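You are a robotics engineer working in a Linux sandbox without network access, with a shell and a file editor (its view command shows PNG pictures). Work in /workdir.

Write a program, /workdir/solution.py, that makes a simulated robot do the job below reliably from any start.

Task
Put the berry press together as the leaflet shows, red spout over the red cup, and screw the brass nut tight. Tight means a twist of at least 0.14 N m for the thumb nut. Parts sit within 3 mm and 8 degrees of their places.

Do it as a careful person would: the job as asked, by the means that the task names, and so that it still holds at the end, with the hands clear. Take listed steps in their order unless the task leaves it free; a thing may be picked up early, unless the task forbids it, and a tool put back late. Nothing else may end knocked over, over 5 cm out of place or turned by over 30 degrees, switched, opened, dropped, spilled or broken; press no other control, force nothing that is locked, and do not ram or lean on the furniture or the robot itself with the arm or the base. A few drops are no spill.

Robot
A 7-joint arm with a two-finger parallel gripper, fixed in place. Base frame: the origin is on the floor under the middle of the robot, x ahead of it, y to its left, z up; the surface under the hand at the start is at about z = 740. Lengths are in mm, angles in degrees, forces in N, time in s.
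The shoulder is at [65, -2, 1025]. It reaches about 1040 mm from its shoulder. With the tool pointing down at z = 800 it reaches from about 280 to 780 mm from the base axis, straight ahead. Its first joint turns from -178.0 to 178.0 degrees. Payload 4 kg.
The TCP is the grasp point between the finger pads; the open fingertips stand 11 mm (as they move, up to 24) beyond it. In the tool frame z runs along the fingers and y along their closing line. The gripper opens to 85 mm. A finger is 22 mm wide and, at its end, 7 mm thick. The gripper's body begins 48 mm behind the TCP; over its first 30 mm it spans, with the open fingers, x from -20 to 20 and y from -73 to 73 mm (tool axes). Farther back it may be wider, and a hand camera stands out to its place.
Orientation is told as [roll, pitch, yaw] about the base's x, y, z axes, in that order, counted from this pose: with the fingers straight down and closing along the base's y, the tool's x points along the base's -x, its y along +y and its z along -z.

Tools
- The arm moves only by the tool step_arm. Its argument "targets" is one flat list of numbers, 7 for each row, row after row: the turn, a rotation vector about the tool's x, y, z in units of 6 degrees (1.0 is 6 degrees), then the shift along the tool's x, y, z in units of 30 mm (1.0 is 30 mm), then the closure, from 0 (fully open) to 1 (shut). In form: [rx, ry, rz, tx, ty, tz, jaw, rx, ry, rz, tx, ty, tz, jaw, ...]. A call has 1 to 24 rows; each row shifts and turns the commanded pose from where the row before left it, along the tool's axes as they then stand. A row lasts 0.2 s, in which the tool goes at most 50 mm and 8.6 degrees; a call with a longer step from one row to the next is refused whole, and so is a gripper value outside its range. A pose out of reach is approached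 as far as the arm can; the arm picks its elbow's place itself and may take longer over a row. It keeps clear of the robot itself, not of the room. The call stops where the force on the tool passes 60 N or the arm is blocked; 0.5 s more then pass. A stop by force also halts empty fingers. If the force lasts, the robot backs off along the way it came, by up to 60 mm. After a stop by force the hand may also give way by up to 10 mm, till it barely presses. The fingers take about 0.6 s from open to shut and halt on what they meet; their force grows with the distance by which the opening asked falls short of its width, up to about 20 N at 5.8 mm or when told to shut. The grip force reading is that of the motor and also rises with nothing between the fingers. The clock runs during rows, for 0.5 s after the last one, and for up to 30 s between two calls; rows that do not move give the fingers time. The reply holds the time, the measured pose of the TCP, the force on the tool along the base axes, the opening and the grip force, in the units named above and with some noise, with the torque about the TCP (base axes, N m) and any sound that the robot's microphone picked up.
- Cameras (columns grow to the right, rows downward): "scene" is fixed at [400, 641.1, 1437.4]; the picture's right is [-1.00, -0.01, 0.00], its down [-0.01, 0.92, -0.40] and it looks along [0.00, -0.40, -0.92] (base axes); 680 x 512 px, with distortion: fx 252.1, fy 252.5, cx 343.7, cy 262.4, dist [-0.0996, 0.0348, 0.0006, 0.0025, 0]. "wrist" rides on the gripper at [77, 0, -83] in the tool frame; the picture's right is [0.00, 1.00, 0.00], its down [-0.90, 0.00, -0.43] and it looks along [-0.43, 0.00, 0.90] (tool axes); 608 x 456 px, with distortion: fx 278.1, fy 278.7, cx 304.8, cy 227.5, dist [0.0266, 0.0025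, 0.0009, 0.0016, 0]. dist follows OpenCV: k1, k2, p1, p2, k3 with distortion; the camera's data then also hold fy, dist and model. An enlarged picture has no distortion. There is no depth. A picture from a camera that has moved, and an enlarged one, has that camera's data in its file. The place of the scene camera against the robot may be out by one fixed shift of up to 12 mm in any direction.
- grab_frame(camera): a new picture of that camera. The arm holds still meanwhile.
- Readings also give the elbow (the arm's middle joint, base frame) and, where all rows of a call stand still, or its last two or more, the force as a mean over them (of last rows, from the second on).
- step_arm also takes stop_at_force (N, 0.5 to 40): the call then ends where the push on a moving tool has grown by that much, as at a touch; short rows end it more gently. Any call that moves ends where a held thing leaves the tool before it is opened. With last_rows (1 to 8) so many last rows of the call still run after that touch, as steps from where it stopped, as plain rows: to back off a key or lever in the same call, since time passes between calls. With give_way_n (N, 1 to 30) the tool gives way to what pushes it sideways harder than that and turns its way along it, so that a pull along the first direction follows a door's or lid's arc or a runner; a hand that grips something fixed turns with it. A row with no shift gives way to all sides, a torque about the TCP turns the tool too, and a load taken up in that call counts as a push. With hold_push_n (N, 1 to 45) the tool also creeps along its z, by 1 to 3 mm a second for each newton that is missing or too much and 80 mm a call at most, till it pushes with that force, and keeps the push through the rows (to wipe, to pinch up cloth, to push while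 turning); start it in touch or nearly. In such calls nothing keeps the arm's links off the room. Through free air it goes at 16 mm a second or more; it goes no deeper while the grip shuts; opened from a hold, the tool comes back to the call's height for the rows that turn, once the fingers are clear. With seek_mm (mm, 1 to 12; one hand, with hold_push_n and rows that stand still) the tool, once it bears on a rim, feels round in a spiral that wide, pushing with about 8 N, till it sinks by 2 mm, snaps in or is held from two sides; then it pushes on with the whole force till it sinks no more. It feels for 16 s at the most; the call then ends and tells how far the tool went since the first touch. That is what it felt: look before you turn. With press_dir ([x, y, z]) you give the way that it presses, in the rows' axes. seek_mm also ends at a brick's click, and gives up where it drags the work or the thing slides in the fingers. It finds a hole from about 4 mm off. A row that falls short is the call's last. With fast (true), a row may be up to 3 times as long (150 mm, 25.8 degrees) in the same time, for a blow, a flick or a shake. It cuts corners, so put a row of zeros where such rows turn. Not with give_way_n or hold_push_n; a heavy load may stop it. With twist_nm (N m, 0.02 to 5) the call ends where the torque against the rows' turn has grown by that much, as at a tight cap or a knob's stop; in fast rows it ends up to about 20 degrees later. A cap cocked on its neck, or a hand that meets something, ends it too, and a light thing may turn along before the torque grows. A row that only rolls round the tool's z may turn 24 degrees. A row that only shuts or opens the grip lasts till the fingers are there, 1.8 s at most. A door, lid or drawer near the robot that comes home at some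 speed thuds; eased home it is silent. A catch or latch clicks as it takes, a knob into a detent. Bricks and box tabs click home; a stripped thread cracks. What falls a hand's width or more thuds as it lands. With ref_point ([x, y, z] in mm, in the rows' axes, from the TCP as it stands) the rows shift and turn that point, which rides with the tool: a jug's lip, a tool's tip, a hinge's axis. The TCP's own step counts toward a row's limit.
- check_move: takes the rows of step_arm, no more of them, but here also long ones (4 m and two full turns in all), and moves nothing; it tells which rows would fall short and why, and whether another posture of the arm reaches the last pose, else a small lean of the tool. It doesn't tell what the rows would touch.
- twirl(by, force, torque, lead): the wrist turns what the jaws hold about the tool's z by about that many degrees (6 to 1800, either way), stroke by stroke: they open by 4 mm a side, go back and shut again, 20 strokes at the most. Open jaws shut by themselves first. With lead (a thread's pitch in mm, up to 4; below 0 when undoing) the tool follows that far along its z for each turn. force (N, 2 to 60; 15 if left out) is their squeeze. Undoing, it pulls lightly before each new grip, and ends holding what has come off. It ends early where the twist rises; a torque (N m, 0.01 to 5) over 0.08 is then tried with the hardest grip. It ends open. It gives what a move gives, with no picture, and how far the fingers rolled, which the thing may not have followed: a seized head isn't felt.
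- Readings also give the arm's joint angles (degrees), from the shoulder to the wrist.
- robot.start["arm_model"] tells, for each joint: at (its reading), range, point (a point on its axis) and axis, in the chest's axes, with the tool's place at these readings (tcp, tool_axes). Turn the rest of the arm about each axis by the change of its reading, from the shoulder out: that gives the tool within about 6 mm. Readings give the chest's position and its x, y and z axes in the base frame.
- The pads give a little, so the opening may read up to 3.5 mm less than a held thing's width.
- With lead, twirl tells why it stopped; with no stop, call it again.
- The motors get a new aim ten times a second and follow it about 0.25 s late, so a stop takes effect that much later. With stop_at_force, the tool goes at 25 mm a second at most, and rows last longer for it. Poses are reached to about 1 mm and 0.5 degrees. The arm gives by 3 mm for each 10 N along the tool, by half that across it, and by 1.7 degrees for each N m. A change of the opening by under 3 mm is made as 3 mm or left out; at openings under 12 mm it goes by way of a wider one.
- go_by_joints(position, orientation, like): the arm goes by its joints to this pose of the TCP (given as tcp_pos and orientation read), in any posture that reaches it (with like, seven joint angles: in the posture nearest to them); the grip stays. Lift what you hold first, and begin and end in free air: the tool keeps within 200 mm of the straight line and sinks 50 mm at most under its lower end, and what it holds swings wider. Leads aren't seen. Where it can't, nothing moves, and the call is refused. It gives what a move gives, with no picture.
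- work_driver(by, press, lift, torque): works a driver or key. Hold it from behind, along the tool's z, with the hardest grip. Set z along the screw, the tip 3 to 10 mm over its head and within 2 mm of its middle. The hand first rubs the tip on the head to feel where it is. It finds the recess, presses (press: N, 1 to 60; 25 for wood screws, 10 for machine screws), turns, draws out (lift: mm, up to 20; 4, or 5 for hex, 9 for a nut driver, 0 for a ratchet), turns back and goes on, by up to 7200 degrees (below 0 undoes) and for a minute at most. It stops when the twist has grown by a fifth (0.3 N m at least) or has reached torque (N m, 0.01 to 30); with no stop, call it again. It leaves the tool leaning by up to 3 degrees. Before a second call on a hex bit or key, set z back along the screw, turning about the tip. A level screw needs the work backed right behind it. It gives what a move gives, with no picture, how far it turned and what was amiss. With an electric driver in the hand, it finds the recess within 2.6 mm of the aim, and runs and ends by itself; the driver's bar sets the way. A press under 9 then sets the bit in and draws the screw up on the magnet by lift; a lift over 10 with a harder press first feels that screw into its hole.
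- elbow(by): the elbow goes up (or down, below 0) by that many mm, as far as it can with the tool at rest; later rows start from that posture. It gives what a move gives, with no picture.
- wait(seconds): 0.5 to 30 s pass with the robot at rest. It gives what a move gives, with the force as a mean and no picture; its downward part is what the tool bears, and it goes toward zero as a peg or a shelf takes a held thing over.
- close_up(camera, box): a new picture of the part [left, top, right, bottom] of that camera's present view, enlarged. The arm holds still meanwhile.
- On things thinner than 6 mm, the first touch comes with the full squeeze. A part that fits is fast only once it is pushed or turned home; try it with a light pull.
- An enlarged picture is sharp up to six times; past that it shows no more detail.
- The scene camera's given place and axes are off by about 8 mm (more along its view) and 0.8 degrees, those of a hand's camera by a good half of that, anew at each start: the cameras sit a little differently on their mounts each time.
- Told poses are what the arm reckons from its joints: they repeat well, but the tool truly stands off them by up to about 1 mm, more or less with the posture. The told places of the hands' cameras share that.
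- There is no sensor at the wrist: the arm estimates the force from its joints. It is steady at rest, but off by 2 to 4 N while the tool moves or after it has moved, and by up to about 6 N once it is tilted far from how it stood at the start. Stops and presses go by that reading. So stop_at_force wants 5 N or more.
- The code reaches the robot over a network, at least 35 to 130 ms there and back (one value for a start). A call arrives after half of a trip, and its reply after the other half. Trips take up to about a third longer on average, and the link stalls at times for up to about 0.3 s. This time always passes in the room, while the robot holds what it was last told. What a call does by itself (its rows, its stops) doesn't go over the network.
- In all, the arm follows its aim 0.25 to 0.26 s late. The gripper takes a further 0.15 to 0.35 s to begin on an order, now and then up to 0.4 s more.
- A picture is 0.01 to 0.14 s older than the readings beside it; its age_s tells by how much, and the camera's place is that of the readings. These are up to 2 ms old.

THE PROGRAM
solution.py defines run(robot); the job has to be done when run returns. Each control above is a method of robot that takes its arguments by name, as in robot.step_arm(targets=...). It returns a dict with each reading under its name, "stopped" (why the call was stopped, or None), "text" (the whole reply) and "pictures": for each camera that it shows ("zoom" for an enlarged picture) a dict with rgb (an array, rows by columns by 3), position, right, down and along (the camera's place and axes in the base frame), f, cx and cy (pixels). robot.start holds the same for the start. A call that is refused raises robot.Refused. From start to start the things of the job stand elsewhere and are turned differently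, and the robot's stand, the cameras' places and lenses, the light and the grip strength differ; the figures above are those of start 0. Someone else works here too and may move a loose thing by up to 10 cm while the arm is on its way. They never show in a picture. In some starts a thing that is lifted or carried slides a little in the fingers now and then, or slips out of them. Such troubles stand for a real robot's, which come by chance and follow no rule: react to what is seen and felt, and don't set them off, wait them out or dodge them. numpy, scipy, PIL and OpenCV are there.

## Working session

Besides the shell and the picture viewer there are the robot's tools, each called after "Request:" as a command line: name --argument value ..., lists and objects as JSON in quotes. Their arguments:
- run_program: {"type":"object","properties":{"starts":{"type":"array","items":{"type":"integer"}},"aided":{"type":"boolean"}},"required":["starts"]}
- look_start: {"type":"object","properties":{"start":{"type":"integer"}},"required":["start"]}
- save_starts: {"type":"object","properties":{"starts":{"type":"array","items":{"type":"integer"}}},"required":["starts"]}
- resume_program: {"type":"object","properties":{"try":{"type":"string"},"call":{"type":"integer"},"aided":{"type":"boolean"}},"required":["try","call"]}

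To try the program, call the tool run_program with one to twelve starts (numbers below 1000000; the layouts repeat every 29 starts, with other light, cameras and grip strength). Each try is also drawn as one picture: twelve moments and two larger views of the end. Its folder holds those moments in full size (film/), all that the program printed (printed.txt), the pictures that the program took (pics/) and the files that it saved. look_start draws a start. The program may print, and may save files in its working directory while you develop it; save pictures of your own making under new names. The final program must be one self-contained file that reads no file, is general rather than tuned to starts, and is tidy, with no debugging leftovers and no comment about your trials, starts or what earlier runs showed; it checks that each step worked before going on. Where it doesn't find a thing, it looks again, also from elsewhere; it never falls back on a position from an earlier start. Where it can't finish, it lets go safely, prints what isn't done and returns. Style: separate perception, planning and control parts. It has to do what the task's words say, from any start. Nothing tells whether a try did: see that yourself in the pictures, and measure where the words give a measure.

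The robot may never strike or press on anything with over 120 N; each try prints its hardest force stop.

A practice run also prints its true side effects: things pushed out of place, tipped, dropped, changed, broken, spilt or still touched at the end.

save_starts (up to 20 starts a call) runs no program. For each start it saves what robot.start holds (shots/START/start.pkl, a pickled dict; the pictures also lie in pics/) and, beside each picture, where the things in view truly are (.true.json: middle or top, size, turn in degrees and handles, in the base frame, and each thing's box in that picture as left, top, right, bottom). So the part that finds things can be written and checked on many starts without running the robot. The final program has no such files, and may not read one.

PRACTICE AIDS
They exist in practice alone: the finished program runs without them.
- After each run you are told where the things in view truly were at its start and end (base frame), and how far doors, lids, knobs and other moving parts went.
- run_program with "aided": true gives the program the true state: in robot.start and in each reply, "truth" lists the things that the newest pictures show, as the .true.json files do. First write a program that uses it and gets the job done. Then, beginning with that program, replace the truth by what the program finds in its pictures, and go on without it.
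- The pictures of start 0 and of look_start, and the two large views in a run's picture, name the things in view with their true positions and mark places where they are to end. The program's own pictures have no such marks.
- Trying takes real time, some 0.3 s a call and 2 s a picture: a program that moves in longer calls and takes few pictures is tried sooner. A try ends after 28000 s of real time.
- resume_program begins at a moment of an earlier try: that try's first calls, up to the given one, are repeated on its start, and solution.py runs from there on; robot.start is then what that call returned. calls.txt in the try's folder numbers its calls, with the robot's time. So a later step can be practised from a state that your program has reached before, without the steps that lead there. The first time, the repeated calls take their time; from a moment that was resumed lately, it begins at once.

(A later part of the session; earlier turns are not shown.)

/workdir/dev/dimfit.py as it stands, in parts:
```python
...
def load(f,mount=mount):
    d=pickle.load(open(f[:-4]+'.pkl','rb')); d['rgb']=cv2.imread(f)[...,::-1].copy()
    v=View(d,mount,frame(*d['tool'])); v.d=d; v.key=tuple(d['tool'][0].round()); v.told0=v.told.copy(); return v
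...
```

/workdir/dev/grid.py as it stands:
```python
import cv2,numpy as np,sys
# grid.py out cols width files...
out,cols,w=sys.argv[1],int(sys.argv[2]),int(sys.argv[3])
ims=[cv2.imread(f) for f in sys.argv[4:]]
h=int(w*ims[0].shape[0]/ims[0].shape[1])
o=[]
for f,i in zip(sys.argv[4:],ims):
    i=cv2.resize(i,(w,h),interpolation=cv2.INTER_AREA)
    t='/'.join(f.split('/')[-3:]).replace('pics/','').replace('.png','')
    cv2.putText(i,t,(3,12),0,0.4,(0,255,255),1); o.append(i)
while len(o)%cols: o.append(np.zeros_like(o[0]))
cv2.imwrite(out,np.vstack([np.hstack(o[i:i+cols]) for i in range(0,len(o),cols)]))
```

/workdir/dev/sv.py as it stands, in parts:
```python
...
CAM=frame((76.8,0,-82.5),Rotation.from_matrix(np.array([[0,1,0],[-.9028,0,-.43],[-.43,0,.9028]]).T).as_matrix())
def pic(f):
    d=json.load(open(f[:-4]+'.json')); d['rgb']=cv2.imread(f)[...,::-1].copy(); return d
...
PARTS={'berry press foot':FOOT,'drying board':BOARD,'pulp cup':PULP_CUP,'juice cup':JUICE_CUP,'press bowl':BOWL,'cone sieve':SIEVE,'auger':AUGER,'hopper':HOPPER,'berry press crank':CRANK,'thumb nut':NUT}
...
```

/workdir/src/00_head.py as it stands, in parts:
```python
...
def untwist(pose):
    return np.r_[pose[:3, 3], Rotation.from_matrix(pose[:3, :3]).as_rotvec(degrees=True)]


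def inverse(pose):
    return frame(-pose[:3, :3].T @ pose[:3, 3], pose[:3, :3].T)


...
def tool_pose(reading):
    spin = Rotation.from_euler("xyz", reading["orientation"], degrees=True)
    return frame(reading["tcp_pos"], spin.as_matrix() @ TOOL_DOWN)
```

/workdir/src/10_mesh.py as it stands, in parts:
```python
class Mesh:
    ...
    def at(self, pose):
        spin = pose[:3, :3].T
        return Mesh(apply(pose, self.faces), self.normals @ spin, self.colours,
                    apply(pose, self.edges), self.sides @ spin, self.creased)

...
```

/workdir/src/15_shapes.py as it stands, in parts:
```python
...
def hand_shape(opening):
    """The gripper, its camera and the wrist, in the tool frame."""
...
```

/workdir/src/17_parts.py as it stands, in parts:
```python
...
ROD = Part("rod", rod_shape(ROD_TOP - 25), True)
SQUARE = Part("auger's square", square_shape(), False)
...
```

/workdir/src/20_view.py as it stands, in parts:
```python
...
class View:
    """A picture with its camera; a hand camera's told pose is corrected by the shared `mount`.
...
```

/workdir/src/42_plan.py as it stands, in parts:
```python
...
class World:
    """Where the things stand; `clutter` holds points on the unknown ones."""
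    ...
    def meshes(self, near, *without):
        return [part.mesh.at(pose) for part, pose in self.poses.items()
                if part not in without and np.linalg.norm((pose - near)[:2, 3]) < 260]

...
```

```bash
cd /workdir; head -20 runs/019_start1/log.txt | cut -c1-220; echo; head -70 runs/019_start7/log.txt | cut -c1-220; ls runs/019_start7 | head -8
```

```text
[11]   crept (0.4 0.1)
[11] detect foot 1 ['0.78(475 535)', '0.25(689 507)']
[16]   crept (0.5 0.1)
[29]   crept (0.5 0.1)
[40]   crept (0.5 0.2)
[44]   crept (0.5 0.1)
[44] mount (0.89 -1.92 -6.58 0.00 0.02 -0.25)
[44] detect foot 8 ['0.80(477 537)', '0.20(703 538)', '0.20(550 751)']
[44] detect drying board 8 ['0.79(521 221)', '0.44(433 134)', '0.41(536 189)']
[44] detect pulp cup 8 ['0.84(232 540)', '0.47(116 945)', '0.46(178 863)']
[44] detect juice cup 8 ['0.74(380 419)', '0.26(554 649)', '0.25(677 523)']
[44] detect bowl 8 ['0.64(278 787)', '0.28(218 555)', '0.23(681 -7)']
[44] detect sieve 8 ['0.86(167 622)', '0.25(377 402)', '0.25(397 418)']
[44] detect auger 8 ['0.72(480 163)', '0.45(233 541)', '0.39(507 164)']
[44] detect hopper 8 ['0.74(655 373)', '0.22(269 489)', '0.20(335 452)']
[44] detect crank 8 ['0.83(292 449)', '0.26(757 -20)', '0.25(659 421)']
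[44] detect nut 8 ['0.88(585 301)', '0.49(-45 866)', '0.33(27 834)']
[72]   crept (0.5 0.1)
[76]   crept (0.5 0.1)
[76] o1 locate foot s0.84 c0.89 at(478.0 536.3 740.8) tilt 0.1 moved(0.6 -0.5 0.1)(0.1 -0.0 0.0) err(1.0 1.2 0.6) ttilt 0 dyaw -0.2

[11]   crept (0.5 0.2)
[11] detect foot 1 ['0.75(434 516)', '0.26(663 431)']
[17]   crept (0.6 0.1)
[22]   crept (0.6 0.1)
[26]   crept (0.5 0.1)
[30]   crept (0.7 0.1)
[35]   crept (0.5 0.1)
[41]   crept (0.5 0.2)
[44] mount (1.42 -0.95 -6.09 -0.30 0.27 0.01)
[44] detect foot 8 ['0.73(435 513)', '0.26(650 535)', '0.23(405 585)']
[44] detect drying board 8 ['0.81(500 210)', '0.35(549 -22)', '0.35(535 212)']
[44] detect pulp cup 8 ['0.83(163 644)', '0.56(147 834)', '0.55(81 911)']
[44] detect juice cup 8 ['0.82(358 376)', '0.45(124 502)', '0.35(65 502)']
[44] detect bowl 8 ['0.64(259 745)', '0.25(635 -35)', '0.24(643 -42)']
[44] detect sieve 8 ['0.77(111 503)', '0.25(375 377)', '0.24(354 360)']
[44] detect auger 8 ['0.76(450 168)', '0.48(-93 411)', '0.31(161 640)']
[44] detect hopper 8 ['0.80(586 327)', '0.16(275 511)', '0.14(283 432)']
[44] detect crank 8 ['0.83(304 471)', '0.32(639 -11)', '0.29(131 828)']
[44] detect nut 8 ['0.87(609 206)', '0.34(-103 846)', '0.31(-12 811)']
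[77]   crept (0.7 0.2)
[77] o1 locate foot s0.79 c0.87 at(435.2 512.6 739.9) tilt 0.0 moved(-0.0 -0.2 -1.0)(0.0 -0.0 0.1) err(0.2 -0.4 -0.4) ttilt 0 dyaw -0.0
[82]   crept (0.6 0.2)
[88] o2 locate pulp cup s0.54 c0.90 at(163.2 643.4 738.9) tilt 0.5 moved(0.0 -0.1 -3.7)(-0.3 0.4 0.0) err(0.5 0.6 -1.1) ttilt 0 dyaw 15.0
[88] PLAN pulp cup c0.5 -6/20>-47/20 d0 S0 play10 seat(371.6 576.3 755.9)
[98]   crept (0.8 0.2)
[98] o3 pick_up pulp cup s0.54 c0.77 at(163.1 642.9 739.9) tilt 0.5 moved(-0.2 -0.5 -0.2)(-0.0 -0.0 0.0) err(0.3 0.1 -0.1) ttilt 0 dyaw 15.0
[100]   crept (0.8 0.1)
[100] o4 pick_up pulp cup s0.53 c0.60 at(163.0 642.9 739.8) tilt 0.5 moved(-0.2 -0.5 -0.3)(-0.0 -0.0 0.0) err(0.2 0.0 -0.2) ttilt 0 dyaw 15.0
[104]   shut 55.4
[106]   crept (0.5 0.1)
[106] o5 watch pulp cup s0.66 c0.38 at(164.1 642.4 786.5) tilt 1.0 moved(0.9 -1.1 -3.4)(1.1 -0.9 -0.0) err(-0.1 -1.1 -3.5) ttilt 0 dyaw 15.0
[111]   crept (0.7 0.2)
[111] o6 watch pulp cup s0.69 c0.84 at(371.9 575.3 795.3) tilt 0.3 moved(0.1 -0.1 -0.2)(0.1 -0.1 0.0) err(-1.3 -0.7 -3.7) ttilt 1 dyaw 14.9
[113]   crept (0.4 0.2)
[113] o7 watch pulp cup s0.71 c0.76 at(372.4 575.3 787.5) tilt 1.2 moved(-0.0 -0.0 2.3)(-0.4 1.4 -0.0) err(-0.0 -0.5 -1.5) ttilt 1 dyaw 14.9
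[115]   crept (0.9 0.2)
[115] o8 watch pulp cup s0.67 c0.78 at(371.3 575.8 765.3) tilt 0.2 moved(0.4 -0.3 -0.3)(-0.0 -0.1 -0.0) err(0.2 -0.2 -1.7) ttilt 0 dyaw 16.0
[117]   crept (0.7 0.1)
[117] o9 watch pulp cup s0.69 c0.86 at(371.9 575.5 755.8) tilt 0.2 moved(-0.0 0.3 0.0)(-0.0 0.0 -0.0) err(-0.2 -0.5 -1.2) ttilt 0 dyaw 15.9
[126]   crept (0.5 0.2)
[130]   crept (0.5 0.2)
[130] o10 locate pulp cup s0.66 c0.78 at(372.2 575.7 754.9) tilt 0.2 moved(0.6 -0.5 -1.0)(0.1 -0.2 60.0) err(0.2 -0.3 -1.1) ttilt 0 dyaw 76.0
[136]   crept (0.7 0.2)
[142]   crept (0.5 0.2)
[142] o11 locate juice cup s0.67 c0.97 at(359.0 376.1 736.7) tilt 1.0 moved(1.4 -0.4 -3.3)(-0.9 -0.5 -29.7) err(-0.1 0.5 -3.3) ttilt 0 dyaw -163.7
[142] PLAN juice cup c0.5 -36/20>29/20 d0 S0 play10 seat(498.8 449.0 755.9)
[154]   crept (0.5 0.1)
[154] o12 pick_up juice cup s0.67 c0.99 at(358.3 376.3 737.1) tilt 1.0 moved(-0.8 0.2 -3.2)(0.0 -0.0 0.0) err(-0.9 0.7 -2.9) ttilt 0 dyaw -163.7
[156]   crept (0.5 0.2)
[156] o13 pick_up juice cup s0.67 c1.00 at(358.2 375.9 737.3) tilt 1.0 moved(-0.8 -0.2 -3.0)(0.0 0.0 -0.0) err(-0.9 0.4 -2.7) ttilt 0 dyaw -163.7
[159]   shut 55.4
[162]   crept (0.4 0.2)
[162] o14 watch juice cup s0.75 c1.00 at(357.2 376.3 788.1) tilt 0.5 moved(-0.9 -0.2 -2.2)(0.8 0.7 -0.0) err(-0.6 -0.6 -1.9) ttilt 0 dyaw -163.7
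[166]   crept (0.7 0.2)
[166] o15 watch juice cup s0.74 c1.00 at(498.3 448.1 794.7) tilt 1.5 moved(0.4 0.2 -1.5)(1.6 -0.4 0.0) err(0.2 -1.6 -3.3) ttilt 0 dyaw -164.3
[168]   crept (0.6 0.2)
[168] o16 watch juice cup s0.75 c1.00 at(497.7 447.7 785.5) tilt 0.2 moved(-0.4 0.1 -0.3)(0.0 0.0 0.0) err(-0.3 -1.2 -3.5) ttilt 1 dyaw -164.3
[170]   crept (0.5 0.1)
[170] o17 watch juice cup s0.77 c1.00 at(498.2 448.4 765.3) tilt 0.1 moved(0.1 -0.0 0.0)(0.1 -0.0 0.0) err(0.2 -1.6 -3.7) ttilt 1 dyaw -164.3
[171]   crept (0.4 0.2)
[171] o18 watch juice cup s0.84 c1.00 at(497.4 446.6 755.1) tilt 1.3 moved(-0.5 -1.3 -0.3)(-1.3 0.4 -0.0) err(-0.4 -1.7 -3.9) ttilt 1 dyaw -164.3
[180]   crept (0.6 0.2)
[184]   crept (0.6 0.2)
[184] o19 locate juice cup s0.72 c0.94 at(498.5 449.5 754.4) tilt 0.2 moved(-0.3 0.6 -1.5)(0.0 -0.2 -30.0) err(0.4 -0.5 -1.6) ttilt 0 dyaw 166.0
[191]   crept (0.5 0.2)
[194]   crept (0.6 0.2)
[194] o20 locate bowl s0.66 c0.99 at(258.7 744.6 741.6) tilt 0.3 moved(-0.4 -0.9 1.4)(0.2 -0.2 -1.1) err(-0.9 -0.8 1.6) ttilt 0 dyaw -1.6
[194] PLAN bowl c13.2 62/40>-71/40 d0 S11 play10 seat(435.2 512.6 829.9)
[204]   crept (0.6 0.1)
[204] o21 pick_up bowl s0.87 c0.96 at(259.4 745.2 741.8) tilt 0.3 moved(0.7 0.7 0.2)(0.0 0.0 0.7) err(-0.2 -0.1 1.8) ttilt 0 dyaw -0.9
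calls.txt
film
film.png
log.txt
o001.pkl
o001_foot_locate.jpg
o002.pkl
o002_pulp_locate.jpg
```

```bash
cd /workdir && grep -v crept runs/019_start1/log.txt | sed -n 14,18p | cut -c1-220; echo; grep -v crept runs/019_start7/log.txt | sed -n 38,75p | cut -c1-220; cd runs/019_start7; python ../../dev/grid.py /workdir/view/a.jpg 2 900 ../019_start1/o002*.jpg o002*.jpg o011*.jpg o020*.jpg
```

```text
[88] o2 locate pulp cup s0.47 c0.76 at(232.6 535.4 804.6) tilt 173.3 moved(0.7 -4.3 61.4)(0.3 -179.4 -10.5) err(0.4 -0.2 6.8) ttilt 0 dyaw -38.8
[108] detect pulp cup 3 ['0.86(232 540)', '0.38(440 758)', '0.33(279 750)']
[119] o3 locate pulp cup s0.49 c0.74 at(232.0 539.5 739.2) tilt 0.6 moved(0.1 -0.2 -3.2)(-0.6 0.2 -0.0) err(0.2 0.7 -0.8) ttilt 0 dyaw 141.0
[130] o4 locate pulp cup s0.34 c0.58 at(447.2 764.3 779.7) tilt 167.9 moved(7.6 5.9 61.1)(0.1 -171.7 13.9) err(211.3 220.7 -17.6) ttilt 0 dyaw -39.6
[155]   follow True  off(-2.3 -1.9 -0.5) 0.4deg at (651 238 1065) F (-1.3 -1.1 0.7) w 85.1 (30 40 6 48 8 83 -49)  []

[204] o21 pick_up bowl s0.87 c0.96 at(259.4 745.2 741.8) tilt 0.3 moved(0.7 0.7 0.2)(0.0 0.0 0.7) err(-0.2 -0.1 1.8) ttilt 0 dyaw -0.9
[206] o22 pick_up bowl s0.89 c0.97 at(259.5 745.3 741.6) tilt 0.3 moved(0.7 0.7 0.0)(0.0 0.0 0.6) err(-0.1 -0.1 1.6) ttilt 0 dyaw -1.1
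[209]   shut 6.1
[211] o23 watch bowl s0.88 c0.94 at(260.8 741.7 791.6) tilt 1.7 moved(2.1 -3.2 0.5)(1.4 -0.3 -4.0) err(-0.1 0.5 1.5) ttilt 1 dyaw -0.7
[219] o24 sight rod s0.93 c1.00 at(434.8 512.4 739.9) tilt 0.0 moved(-0.4 -0.2 0.0)(-0.0 -0.0 -0.0) err(-0.2 -0.6 -0.4) ttilt 0 dyaw -0.0
[219] o25 watch bowl s0.81 c0.94 at(377.8 462.7 989.1) tilt 0.3 moved(0.5 -0.3 0.0)(-0.1 0.1 -0.0) err(1.1 -0.2 1.1) ttilt 0 dyaw -1.2
[222] o26 watch bowl s0.81 c0.94 at(433.5 510.8 979.7) tilt 0.3 moved(-0.6 -0.2 0.2)(-0.1 0.1 0.0) err(-0.0 0.0 0.7) ttilt 0 dyaw -1.2
[224] o27 watch bowl s0.80 c0.94 at(434.4 511.1 961.1) tilt 0.4 moved(1.0 0.1 0.2)(0.1 -0.1 0.1) err(0.7 0.3 1.1) ttilt 0 dyaw -1.2
[225] o28 watch bowl s0.80 c0.94 at(434.7 511.7 947.7) tilt 0.3 moved(-0.5 0.1 -0.1)(-0.0 -0.0 -0.0) err(0.9 0.8 1.7) ttilt 0 dyaw -1.0
[230] o29 watch bowl s0.78 c0.93 at(434.7 512.0 843.5) tilt 0.4 moved(0.3 0.4 -0.8)(0.3 -0.2 0.2) err(0.9 0.9 1.5) ttilt 1 dyaw -1.0
[232]   follow True {'stop_at_force': 8.0} off(-0.4 0.5 4.9) 0.4deg at (436 556 904) F (1.9 2.8 4.9) w 6.5 (66 54 -14 63 55 71 -109)  []
[245] o30 locate bowl s0.65 c0.93 at(434.2 511.8 829.8) tilt 5.8 moved(-0.6 -0.6 -0.0)(-4.2 3.9 2.6) err(-0.2 -0.7 0.7) ttilt 6 dyaw -0.5
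[245] PLAN bowl c6.1 -38/35>-85/40 d0 S0 play10 seat(435.2 512.6 823.9)
[252]   follow True  off(-1.1 -1.9 -0.5) 0.2deg at (419 560 966) F (0.6 -0.7 -0.4) w 24.1 (58 42 -22 75 55 59 -82)  []
[253]   follow True  off(-0.9 -2.0 -0.2) 0.4deg at (419 560 966) F (0.5 -0.7 -0.3) w 24.1 (58 41 -22 75 55 59 -82)  []
[253] o31 pick_up bowl s0.88 c0.89 at(434.7 512.9 831.9) tilt 5.8 moved(0.5 1.0 2.0)(-0.0 0.0 0.2) err(0.3 0.3 2.7) ttilt 6 dyaw -0.4
[255]   follow True  off(-1.1 -1.7 -0.4) 0.4deg at (416 557 924) F (1.0 -2.0 0.7) w 24.1 (59 44 -20 79 57 54 -87)  []
[255] o32 pick_up bowl s0.84 c0.88 at(434.5 512.9 831.3) tilt 5.8 moved(0.3 1.1 1.5)(-0.0 0.0 -0.1) err(0.1 0.4 2.2) ttilt 6 dyaw -0.7
[258]   shut 6.1
[259] o33 watch bowl s0.80 c0.76 at(434.0 511.4 838.3) tilt 3.8 moved(0.0 1.1 3.3)(0.8 -3.8 4.9) err(0.4 0.5 1.3) ttilt 4 dyaw 12.3
[264] o34 watch bowl s0.75 c0.92 at(434.1 512.3 837.4) tilt 0.6 moved(0.3 0.6 -0.6)(0.3 -0.4 -2.9) err(0.5 -0.6 1.4) ttilt 1 dyaw 10.0
[269] o35 watch bowl s0.75 c0.79 at(433.9 511.7 947.4) tilt 0.2 moved(0.2 -0.3 0.1)(-0.2 0.0 0.5) err(0.4 -0.8 1.4) ttilt 0 dyaw 10.0
[274] o36 watch bowl s0.74 c0.92 at(434.8 511.7 838.8) tilt 0.3 moved(-0.3 -0.2 -0.1)(-0.1 0.1 -0.5) err(0.2 0.0 0.8) ttilt 1 dyaw 9.5
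[276]   follow False {'stop_at_force': 8.0} off(-0.3 -0.1 10.5) 0.6deg at (452 552 902) F (3.9 3.1 0.2) w 6.1 (67 65 -11 36 45 90 -109) stopped in row 2: the force on the tool changed by as much as was asked; the command
[277]   follow False {'stop_at_force': 8.0} off(0.1 -0.1 10.4) 0.6deg at (453 552 902) F (2.5 1.2 -0.1) w 6.1 (67 65 -11 35 44 91 -108) stopped in row 2: the force on the tool changed by as much as was asked; the command
[280]   follow True  off(-0.6 -2.3 -1.1) 0.5deg at (456 546 971) F (0.4 -1.4 -1.3) w 18.0 (67 63 -10 26 44 99 -101)  []
[287]   follow True  off(-0.8 -1.9 -0.2) 0.6deg at (359 409 1060) F (1.1 -1.3 -0.1) w 85.3 (8 14 -56 104 24 38 -20)  []
[290] o37 locate bowl s0.64 c0.99 at(434.9 511.2 829.3) tilt 6.4 moved(-0.2 -1.4 5.4)(-4.4 4.7 -9.5) err(0.5 -2.0 0.1) ttilt 7 dyaw 0.5
[290] PLAN bowl c2.8 -62/36>-57/40 d0 S0 play10 seat(435.2 512.6 823.9)
[301]   follow True  off(-1.1 -2.4 -1.2) 0.4deg at (443 564 963) F (1.5 -1.6 0.1) w 24.5 (68 55 -10 46 45 82 -88)  []
[302]   follow True  off(-1.1 -2.4 -1.0) 0.4deg at (443 564 963) F (1.5 -1.4 0.1) w 24.5 (68 55 -10 46 45 82 -88)  []
[302] o38 pick_up bowl s0.83 c0.88 at(434.4 512.9 831.3) tilt 6.4 moved(-0.5 1.7 2.0)(-0.0 0.0 -0.8) err(0.1 -0.4 2.1) ttilt 7 dyaw -0.4
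[304]   follow True  off(-1.0 -2.3 -1.5) 0.4deg at (439 561 921) F (2.8 -1.3 0.2) w 24.5 (68 56 -9 52 45 78 -93)  []
[304] o39 pick_up bowl s0.80 c0.85 at(434.4 513.1 830.6) tilt 6.4 moved(-0.5 1.9 1.3)(-0.0 0.0 -0.7) err(-0.0 -0.2 1.4) ttilt 7 dyaw -0.3
[306]   follow True {'stop_at_force': 9} off(-0.9 -3.0 -0.7) 0.5deg at (437 559 894) F (2.9 -1.0 1.3) w 24.5 (68 57 -9 55 45 74 -95)  []
[307]   shut 6.8
[308]   follow True  off(-0.9 -1.8 -1.3) 0.4deg at (437 560 901) F (3.4 2.1 -1.2) w 6.8 (68 56 -9 55 45 74 -95)  []
[308] o40 watch bowl s0.77 c0.83 at(433.3 511.0 838.3) tilt 5.5 moved(-0.7 1.0 1.7)(-1.1 -3.1 -4.8) err(0.4 -0.6 1.1) ttilt 5 dyaw -0.4
```

View /workdir/view/a.jpg

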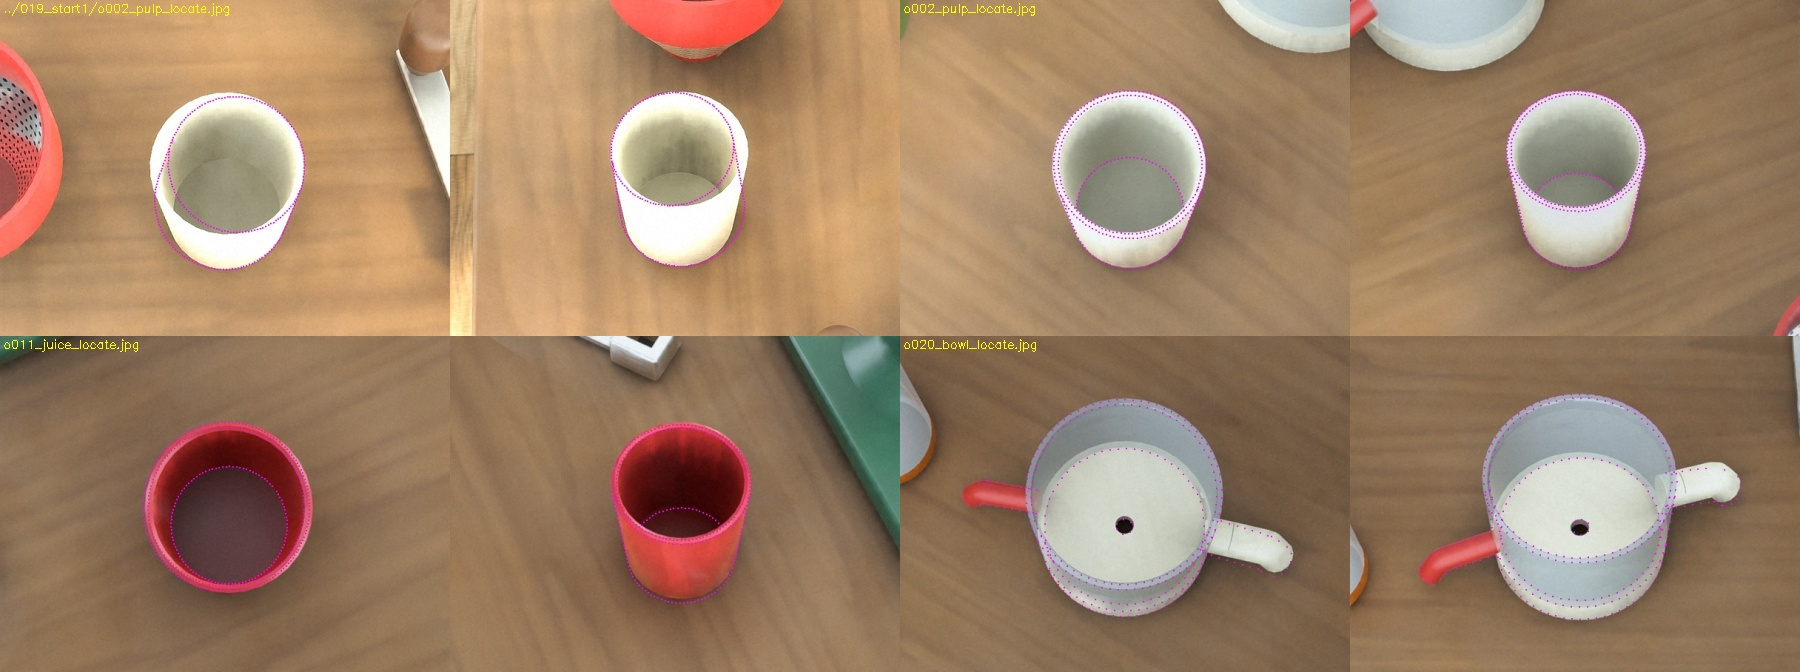

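```bash
cd /workdir && head -c 900 runs/019_start7/calls.txt; echo; grep -rh "the command" runs/0*/printed.txt | head -2 | cut -c1-900; python - <<'EOF'
exec(open('/workdir/dev/sv.py').read())
fs=sorted(glob.glob('/workdir/runs/019_start7/pics/*.json')); print(len(fs),fs[:3])
st=pickle.load(open('/workdir/shots/7/start.pkl','rb')); cam=inverse(tool_pose(st))@View(st['pictures']['wrist'],np.eye(4)).told; print(untwist(inverse(CAM)@cam).round(2))
for k in (3,4,5,6,7,8,9,21,22,23,24,25,26,27):
    d=pickle.load(open(f'/workdir/runs/019_start7/o{k:03d}.pkl','rb')); i,T,op=d['views'][0]
    f=glob.glob(f'/workdir/runs/019_start7/pics/{i:03d}_*.png')[0]; v=View(pic(f),np.eye(4)); print(k,f[-12:],untwist(inverse(T)@v.told@inverse(cam)).round(2),d['truth']['centre'],d['truth']['foot_top_z'],d['truth']['size'])
EOF
```

```text
1 0.9 s step_arm
2 8.4 s go_by_joints
3 9.2 s step_arm
4 10.8 s step_arm
5 10.8 s grab_frame
6 13.2 s step_arm
7 17.3 s step_arm
8 17.4 s grab_frame
9 22.2 s step_arm
10 22.2 s grab_frame
11 26.0 s step_arm
12 26.1 s grab_frame
13 30.0 s step_arm
14 30.1 s grab_frame
15 35.1 s step_arm
16 35.1 s grab_frame
17 38.5 s step_arm
18 38.6 s grab_frame
19 41.3 s step_arm
20 41.4 s grab_frame
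21 44.4 s step_arm
22 44.5 s grab_frame
23 70.0 s step_arm
24 73.3 s step_arm
25 73.3 s close_up
26 77.2 s step_arm
27 77.3 s close_up
28 78.4 s step_arm
29 82.3 s step_arm
30 82.4 s close_up
31 88.3 s step_arm
32 88.3 s close_up
33 92.6 s step_arm
34 97.2 s step_arm
35 98.3 s step_arm
36 98.6 s close_up
37 100.4 s step_arm
38 100.4 s close_up
39 102.2 s step_arm
40 104.0 s step_arm
41 106.3 s step_arm
42 106.4 s close_up
43 110.9 s step_arm
44 111.0 s close_up
45 112.5 s step_arm
46 113.4 s step_arm
47 113
down err [ 1.4  1.4 18.7] 0.50 t 23.9 [387.4, 582.3, 818.5] F [-0.4, 1.9, -3.0] M [0.06, -0.05, -0.03] w 54.8 20.4 [58, 47, 2, 86, -28, 25, 46] stopped in row 4: the force on the tool changed by as much as was asked; the commanded pose now lies on the row's line, as far along as the tool got ["stopped in row 4: the force on the tool changed by as much as was asked; the commanded pose now lies on the row's line, as far along as the tool got"]
down err [ 0.7 -0.4 16.3] 0.32 t 46.8 [519.4, 471.0, 817.4] F [0.0, 0.6, 0.8] M [0.13, 0.0, -0.15] w 54.0 20.0 [61, 48, 16, 85, 1, 27, -32] stopped in row 4: the force on the tool changed by as much as was asked; the commanded pose now lies on the row's line, as far along as the tool got ["stopped in row 4: the force on the tool changed by as much as was asked; the commanded pose now lies on the row's line, as far along as the tool got"]
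167 ['/workdir/runs/019_start7/pics/000_scene.json', '/workdir/runs/019_start7/pics/000_wrist.json', '/workdir/runs/019_start7/pics/006_wrist.json']
[-0.3   0.41 -0.06  0.07  0.06 -0.08]Traceback (most recent call last):
  File "<stdin>", line 6, in <module>
IndexError: list index out of range
```

```bash
cd /workdir && cat >> dev/sv.py <<'EOF'
ALL={p.name:p for p in (*PARTS.values(),ROD,SQUARE)}
def record(run,k):
    """A traced fit: its dict with real Views."""
    d=pickle.load(open(f'/workdir/runs/{run}/o{k:03d}.pkl','rb')); fs=[f for f in sorted(glob.glob(f'/workdir/runs/{run}/pics/*.png'),key=lambda f:int(f.split('/')[-1].split('_')[0])) if '/000_' not in f]
    d['part']=ALL[d['part']]; w=World(740); w.poses={ALL[n]:q for n,q in d['world'].items()}; vs=[]
    for i,T,op in d['views']:
        v=View(pic(fs[i-1]),d['mount'],[hand_shape(min(op+1,85))[0].at(T)]+w.meshes(d['pose'],d['part'])); v.tool=T; v.file=fs[i-1]; vs.append(v)
    d['views']=vs; d['world']=w; d['tag']=glob.glob(f'/workdir/runs/{run}/o{k:03d}_*.jpg')[0].split('_',4)[-1][:-4] if True else ''
    return d
EOF
python - <<'EOF'
exec(open('/workdir/dev/sv.py').read())
for k in (3,4,5,6,9,14,21,23,24,25,27):
    d=record('019_start7',k); v=d['views'][0]; print(k,v.file[-12:],untwist(inverse(v.tool)@v.told@inverse(CAM)).round(2),d['truth']['centre'],d['truth']['foot_top_z'],d['truth']['size'])
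print(d['truth'])
EOF
cat dev/dimfit.py | head -60
```

```text
3 046_zoom.png [ 0.24  0.13 -0.02  0.02 -0.06 -0.04] [163.0, 643.0, 769.0] [740.0, 798.0] [56.0, 56.0, 58.0]
4 048_zoom.png [ 0.28  0.06 -0.22  0.02 -0.06 -0.06] [163.0, 643.0, 769.0] [740.0, 798.0] [56.0, 56.0, 58.0]
5 053_zoom.png [ 0.04 -0.1  -0.06  0.   -0.02 -0.03] [164.0, 643.0, 819.0] [790.0, 848.0] [56.0, 56.0, 58.0]
6 056_zoom.png [ 0.04  0.07  0.04  0.05 -0.1  -0.11] [373.0, 576.0, 828.0] [798.0, 858.0] [56.0, 56.0, 58.0]
9 063_zoom.png [ 0.17  0.18 -0.16  0.01 -0.06 -0.09] [372.0, 576.0, 786.0] [757.0, 816.0] [56.0, 56.0, 58.0]
14 093_zoom.png [-0.23 -0.01 -0.05  0.05 -0.06 -0.09] [358.0, 377.0, 819.0] [790.0, 848.0] [56.0, 56.0, 58.0]
21 123_zoom.png [-0.47  0.19 -0.2   0.07  0.02 -0.04] [260.0, 745.0, 773.0] [740.0, 806.0] [179.0, 92.0, 66.0]
23 129_zoom.png [-0.64 -0.06 -0.34  0.06  0.02 -0.02] [261.0, 740.0, 823.0] [789.0, 858.0] [179.0, 92.0, 66.0]
24 133_zoom.png [-0.24 -0.08  0.14 -0.03 -0.06 -0.05] [435.0, 513.0, 854.0] [740.0, 968.0] [256.0, 124.0, 228.0]
25 134_zoom.png [-0.24 -0.08  0.14 -0.02 -0.05 -0.05] [376.0, 463.0, 1021.0] [988.0, 1054.0] [179.0, 92.0, 66.0]
27 139_zoom.png [ 0.23 -0.08  0.    0.06 -0.05 -0.09] [433.0, 511.0, 993.0] [960.0, 1026.0] [179.0, 92.0, 66.0]
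{'name': 'press bowl', 'centre': [433.0, 511.0, 993.0], 'size': [179.0, 92.0, 66.0], 'yaw': 1.0, 'tilt': 0, 'foot_top_z': [960.0, 1026.0]}
import pickle,glob,sys
for f in ('00_head','10_mesh','20_view'): exec(open(f'src/{f}.py').read())
GREEN,RED,CREAM,CLEAR,DARK,STEEL,BRASS,WOOD,MESH=range(9)
mount=np.eye(4); SH={}
try: mount[:]=pickle.load(open('dev/mount0.pkl','rb'))
except: pass
def load(f,mount=mount):
    d=pickle.load(open(f[:-4]+'.pkl','rb')); d['rgb']=cv2.imread(f)[...,::-1].copy()
    v=View(d,mount,frame(*d['tool'])); v.d=d; v.key=tuple(d['tool'][0].round()); v.told0=v.told.copy(); return v
def overlay(v,mesh,pose,col=(255,0,255)):
    im=cv2.resize(v.rgb[...,::-1],None,fx=1.5,fy=1.5,interpolation=cv2.INTER_CUBIC)
    p,w=visible_edges(mesh,pose,v,900)
    for u in (v.project(apply(pose,p))+0.5)*1.5-0.5: im[int(round(u[1])):int(round(u[1]))+2,int(round(u[0])):int(round(u[0]))+2]=col
    return im
def dimfit(build,P,pose,views,free,fit_mount=False,sched=(4,3,2,1.5,1,0.7,0.5,0.4,0.3,0.3),prior=1.0,posefree=(0,1,5)):
    P=dict(P); P0=dict(P)
    for s in sched:
        mesh=build(P); A=[];b=[]
        dm=[build({**P,k:P[k]+0.01}) for k in free]
        keys=sorted({v.key for v in views})
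        for v in views:
            pts,ways=visible_edges(mesh,pose,v,900)
            if not len(pts): continue
            e0=mesh.edges[:,0]; d=mesh.edges[:,1]-e0; L=np.maximum((d*d).sum(1),1e-9)
            t=np.clip(np.einsum('pek,ek->pe',pts[:,None]-e0,d)/L,0,1)
            i=np.argmin(np.linalg.norm(pts[:,None]-e0-t[...,None]*d,axis=2),1); t=t[np.arange(len(i)),i][:,None]
            px,n=edge_normals(v,pose,pts,ways); sc=v.scale(pose[:3,3]); sg=max(s*sc,1.0)
            off,w=edge_candidates(v,px,n,2.5*sg)
            w=w*np.exp(-0.5*(off/sg)**2); k=w.argmax(1); r=off[np.arange(len(k)),k]; w=w.max(1)
            J=[]
            for m in dm: J.append(((v.project(apply(pose,m.edges[i,0]*(1-t)+m.edges[i,1]*t))-px)*n).sum(1)/0.01)
            for a in posefree: J.append(((v.project(apply(pose@twist(np.eye(6)[a]*.01),pts))-px)*n).sum(1)/0.01)
            for kk in keys:
                for a in range(3): J.append(((v.project(apply(pose,pts),shift(*np.eye(3)[a]*.01)@v.pose)-px)*n).sum(1)/0.01*(kk==v.key))
            A.append(np.array(J).T*np.sqrt(w)[:,None]/sc); b.append(r*np.sqrt(w)/sc)
        A=np.vstack(A);b=np.concatenate(b); n=len(free)
        reg=np.r_[np.ones(n)*prior*(1+20*(s>1.6)),np.ones(len(posefree))*0.05,np.ones(3*len(keys))*15]
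        x=np.linalg.solve(A.T@A+np.diag(reg),A.T@b+reg*np.r_[[P0[k]-P[k] for k in free],np.zeros(len(posefree)),np.concatenate([-SH.setdefault(kk,np.zeros(3)) for kk in keys])])
        for k,dx in zip(free,x): P[k]+=dx
        d=np.zeros(6); d[list(posefree)]=x[n:n+len(posefree)]; pose=pose@twist(d)
        for kk,dx in zip(keys,x[-3*len(keys):].reshape(-1,3)):
            SH[kk]=SH[kk]+dx
        for v in views: v.told=shift(*SH[v.key])@v.told0
    print({k:round(float(P[k]),1) for k in free},'pose',untwist(pose).round(2),'rms',np.sqrt((b**2).mean()).round(3),'shifts',[SH[k].round(1).tolist() for k in keys])
    return P,pose
def sheet(views,mesh,pose,out='view/g.png',cols=3):
    ims=[cv2.resize(overlay(v,mesh,pose),(640,480)) for v in views]
    while len(ims)%cols: ims.append(ims[0]*0)
    cv2.imwrite(out,np.vstack([np.hstack(ims[i:i+cols]) for i in range(0,len(ims),cols)]))
def rz(v,px,axis):
    """point on the plane through the vertical axis that faces the camera / or contains the camera"""
    a=v.on_level([px],700)[0]; e=v.pose[:3,3]; d=unit(a-e); h=unit((np.r_[axis[:2],0]-e)*[1,1,0]); out=[]
    t=((np.r_[axis[:2],0]-e)@h)/(d@h); q=e+t*d
    return np.linalg.norm(q[:2]-axis[:2]).round(1),(q[2]-740).round(1)
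```

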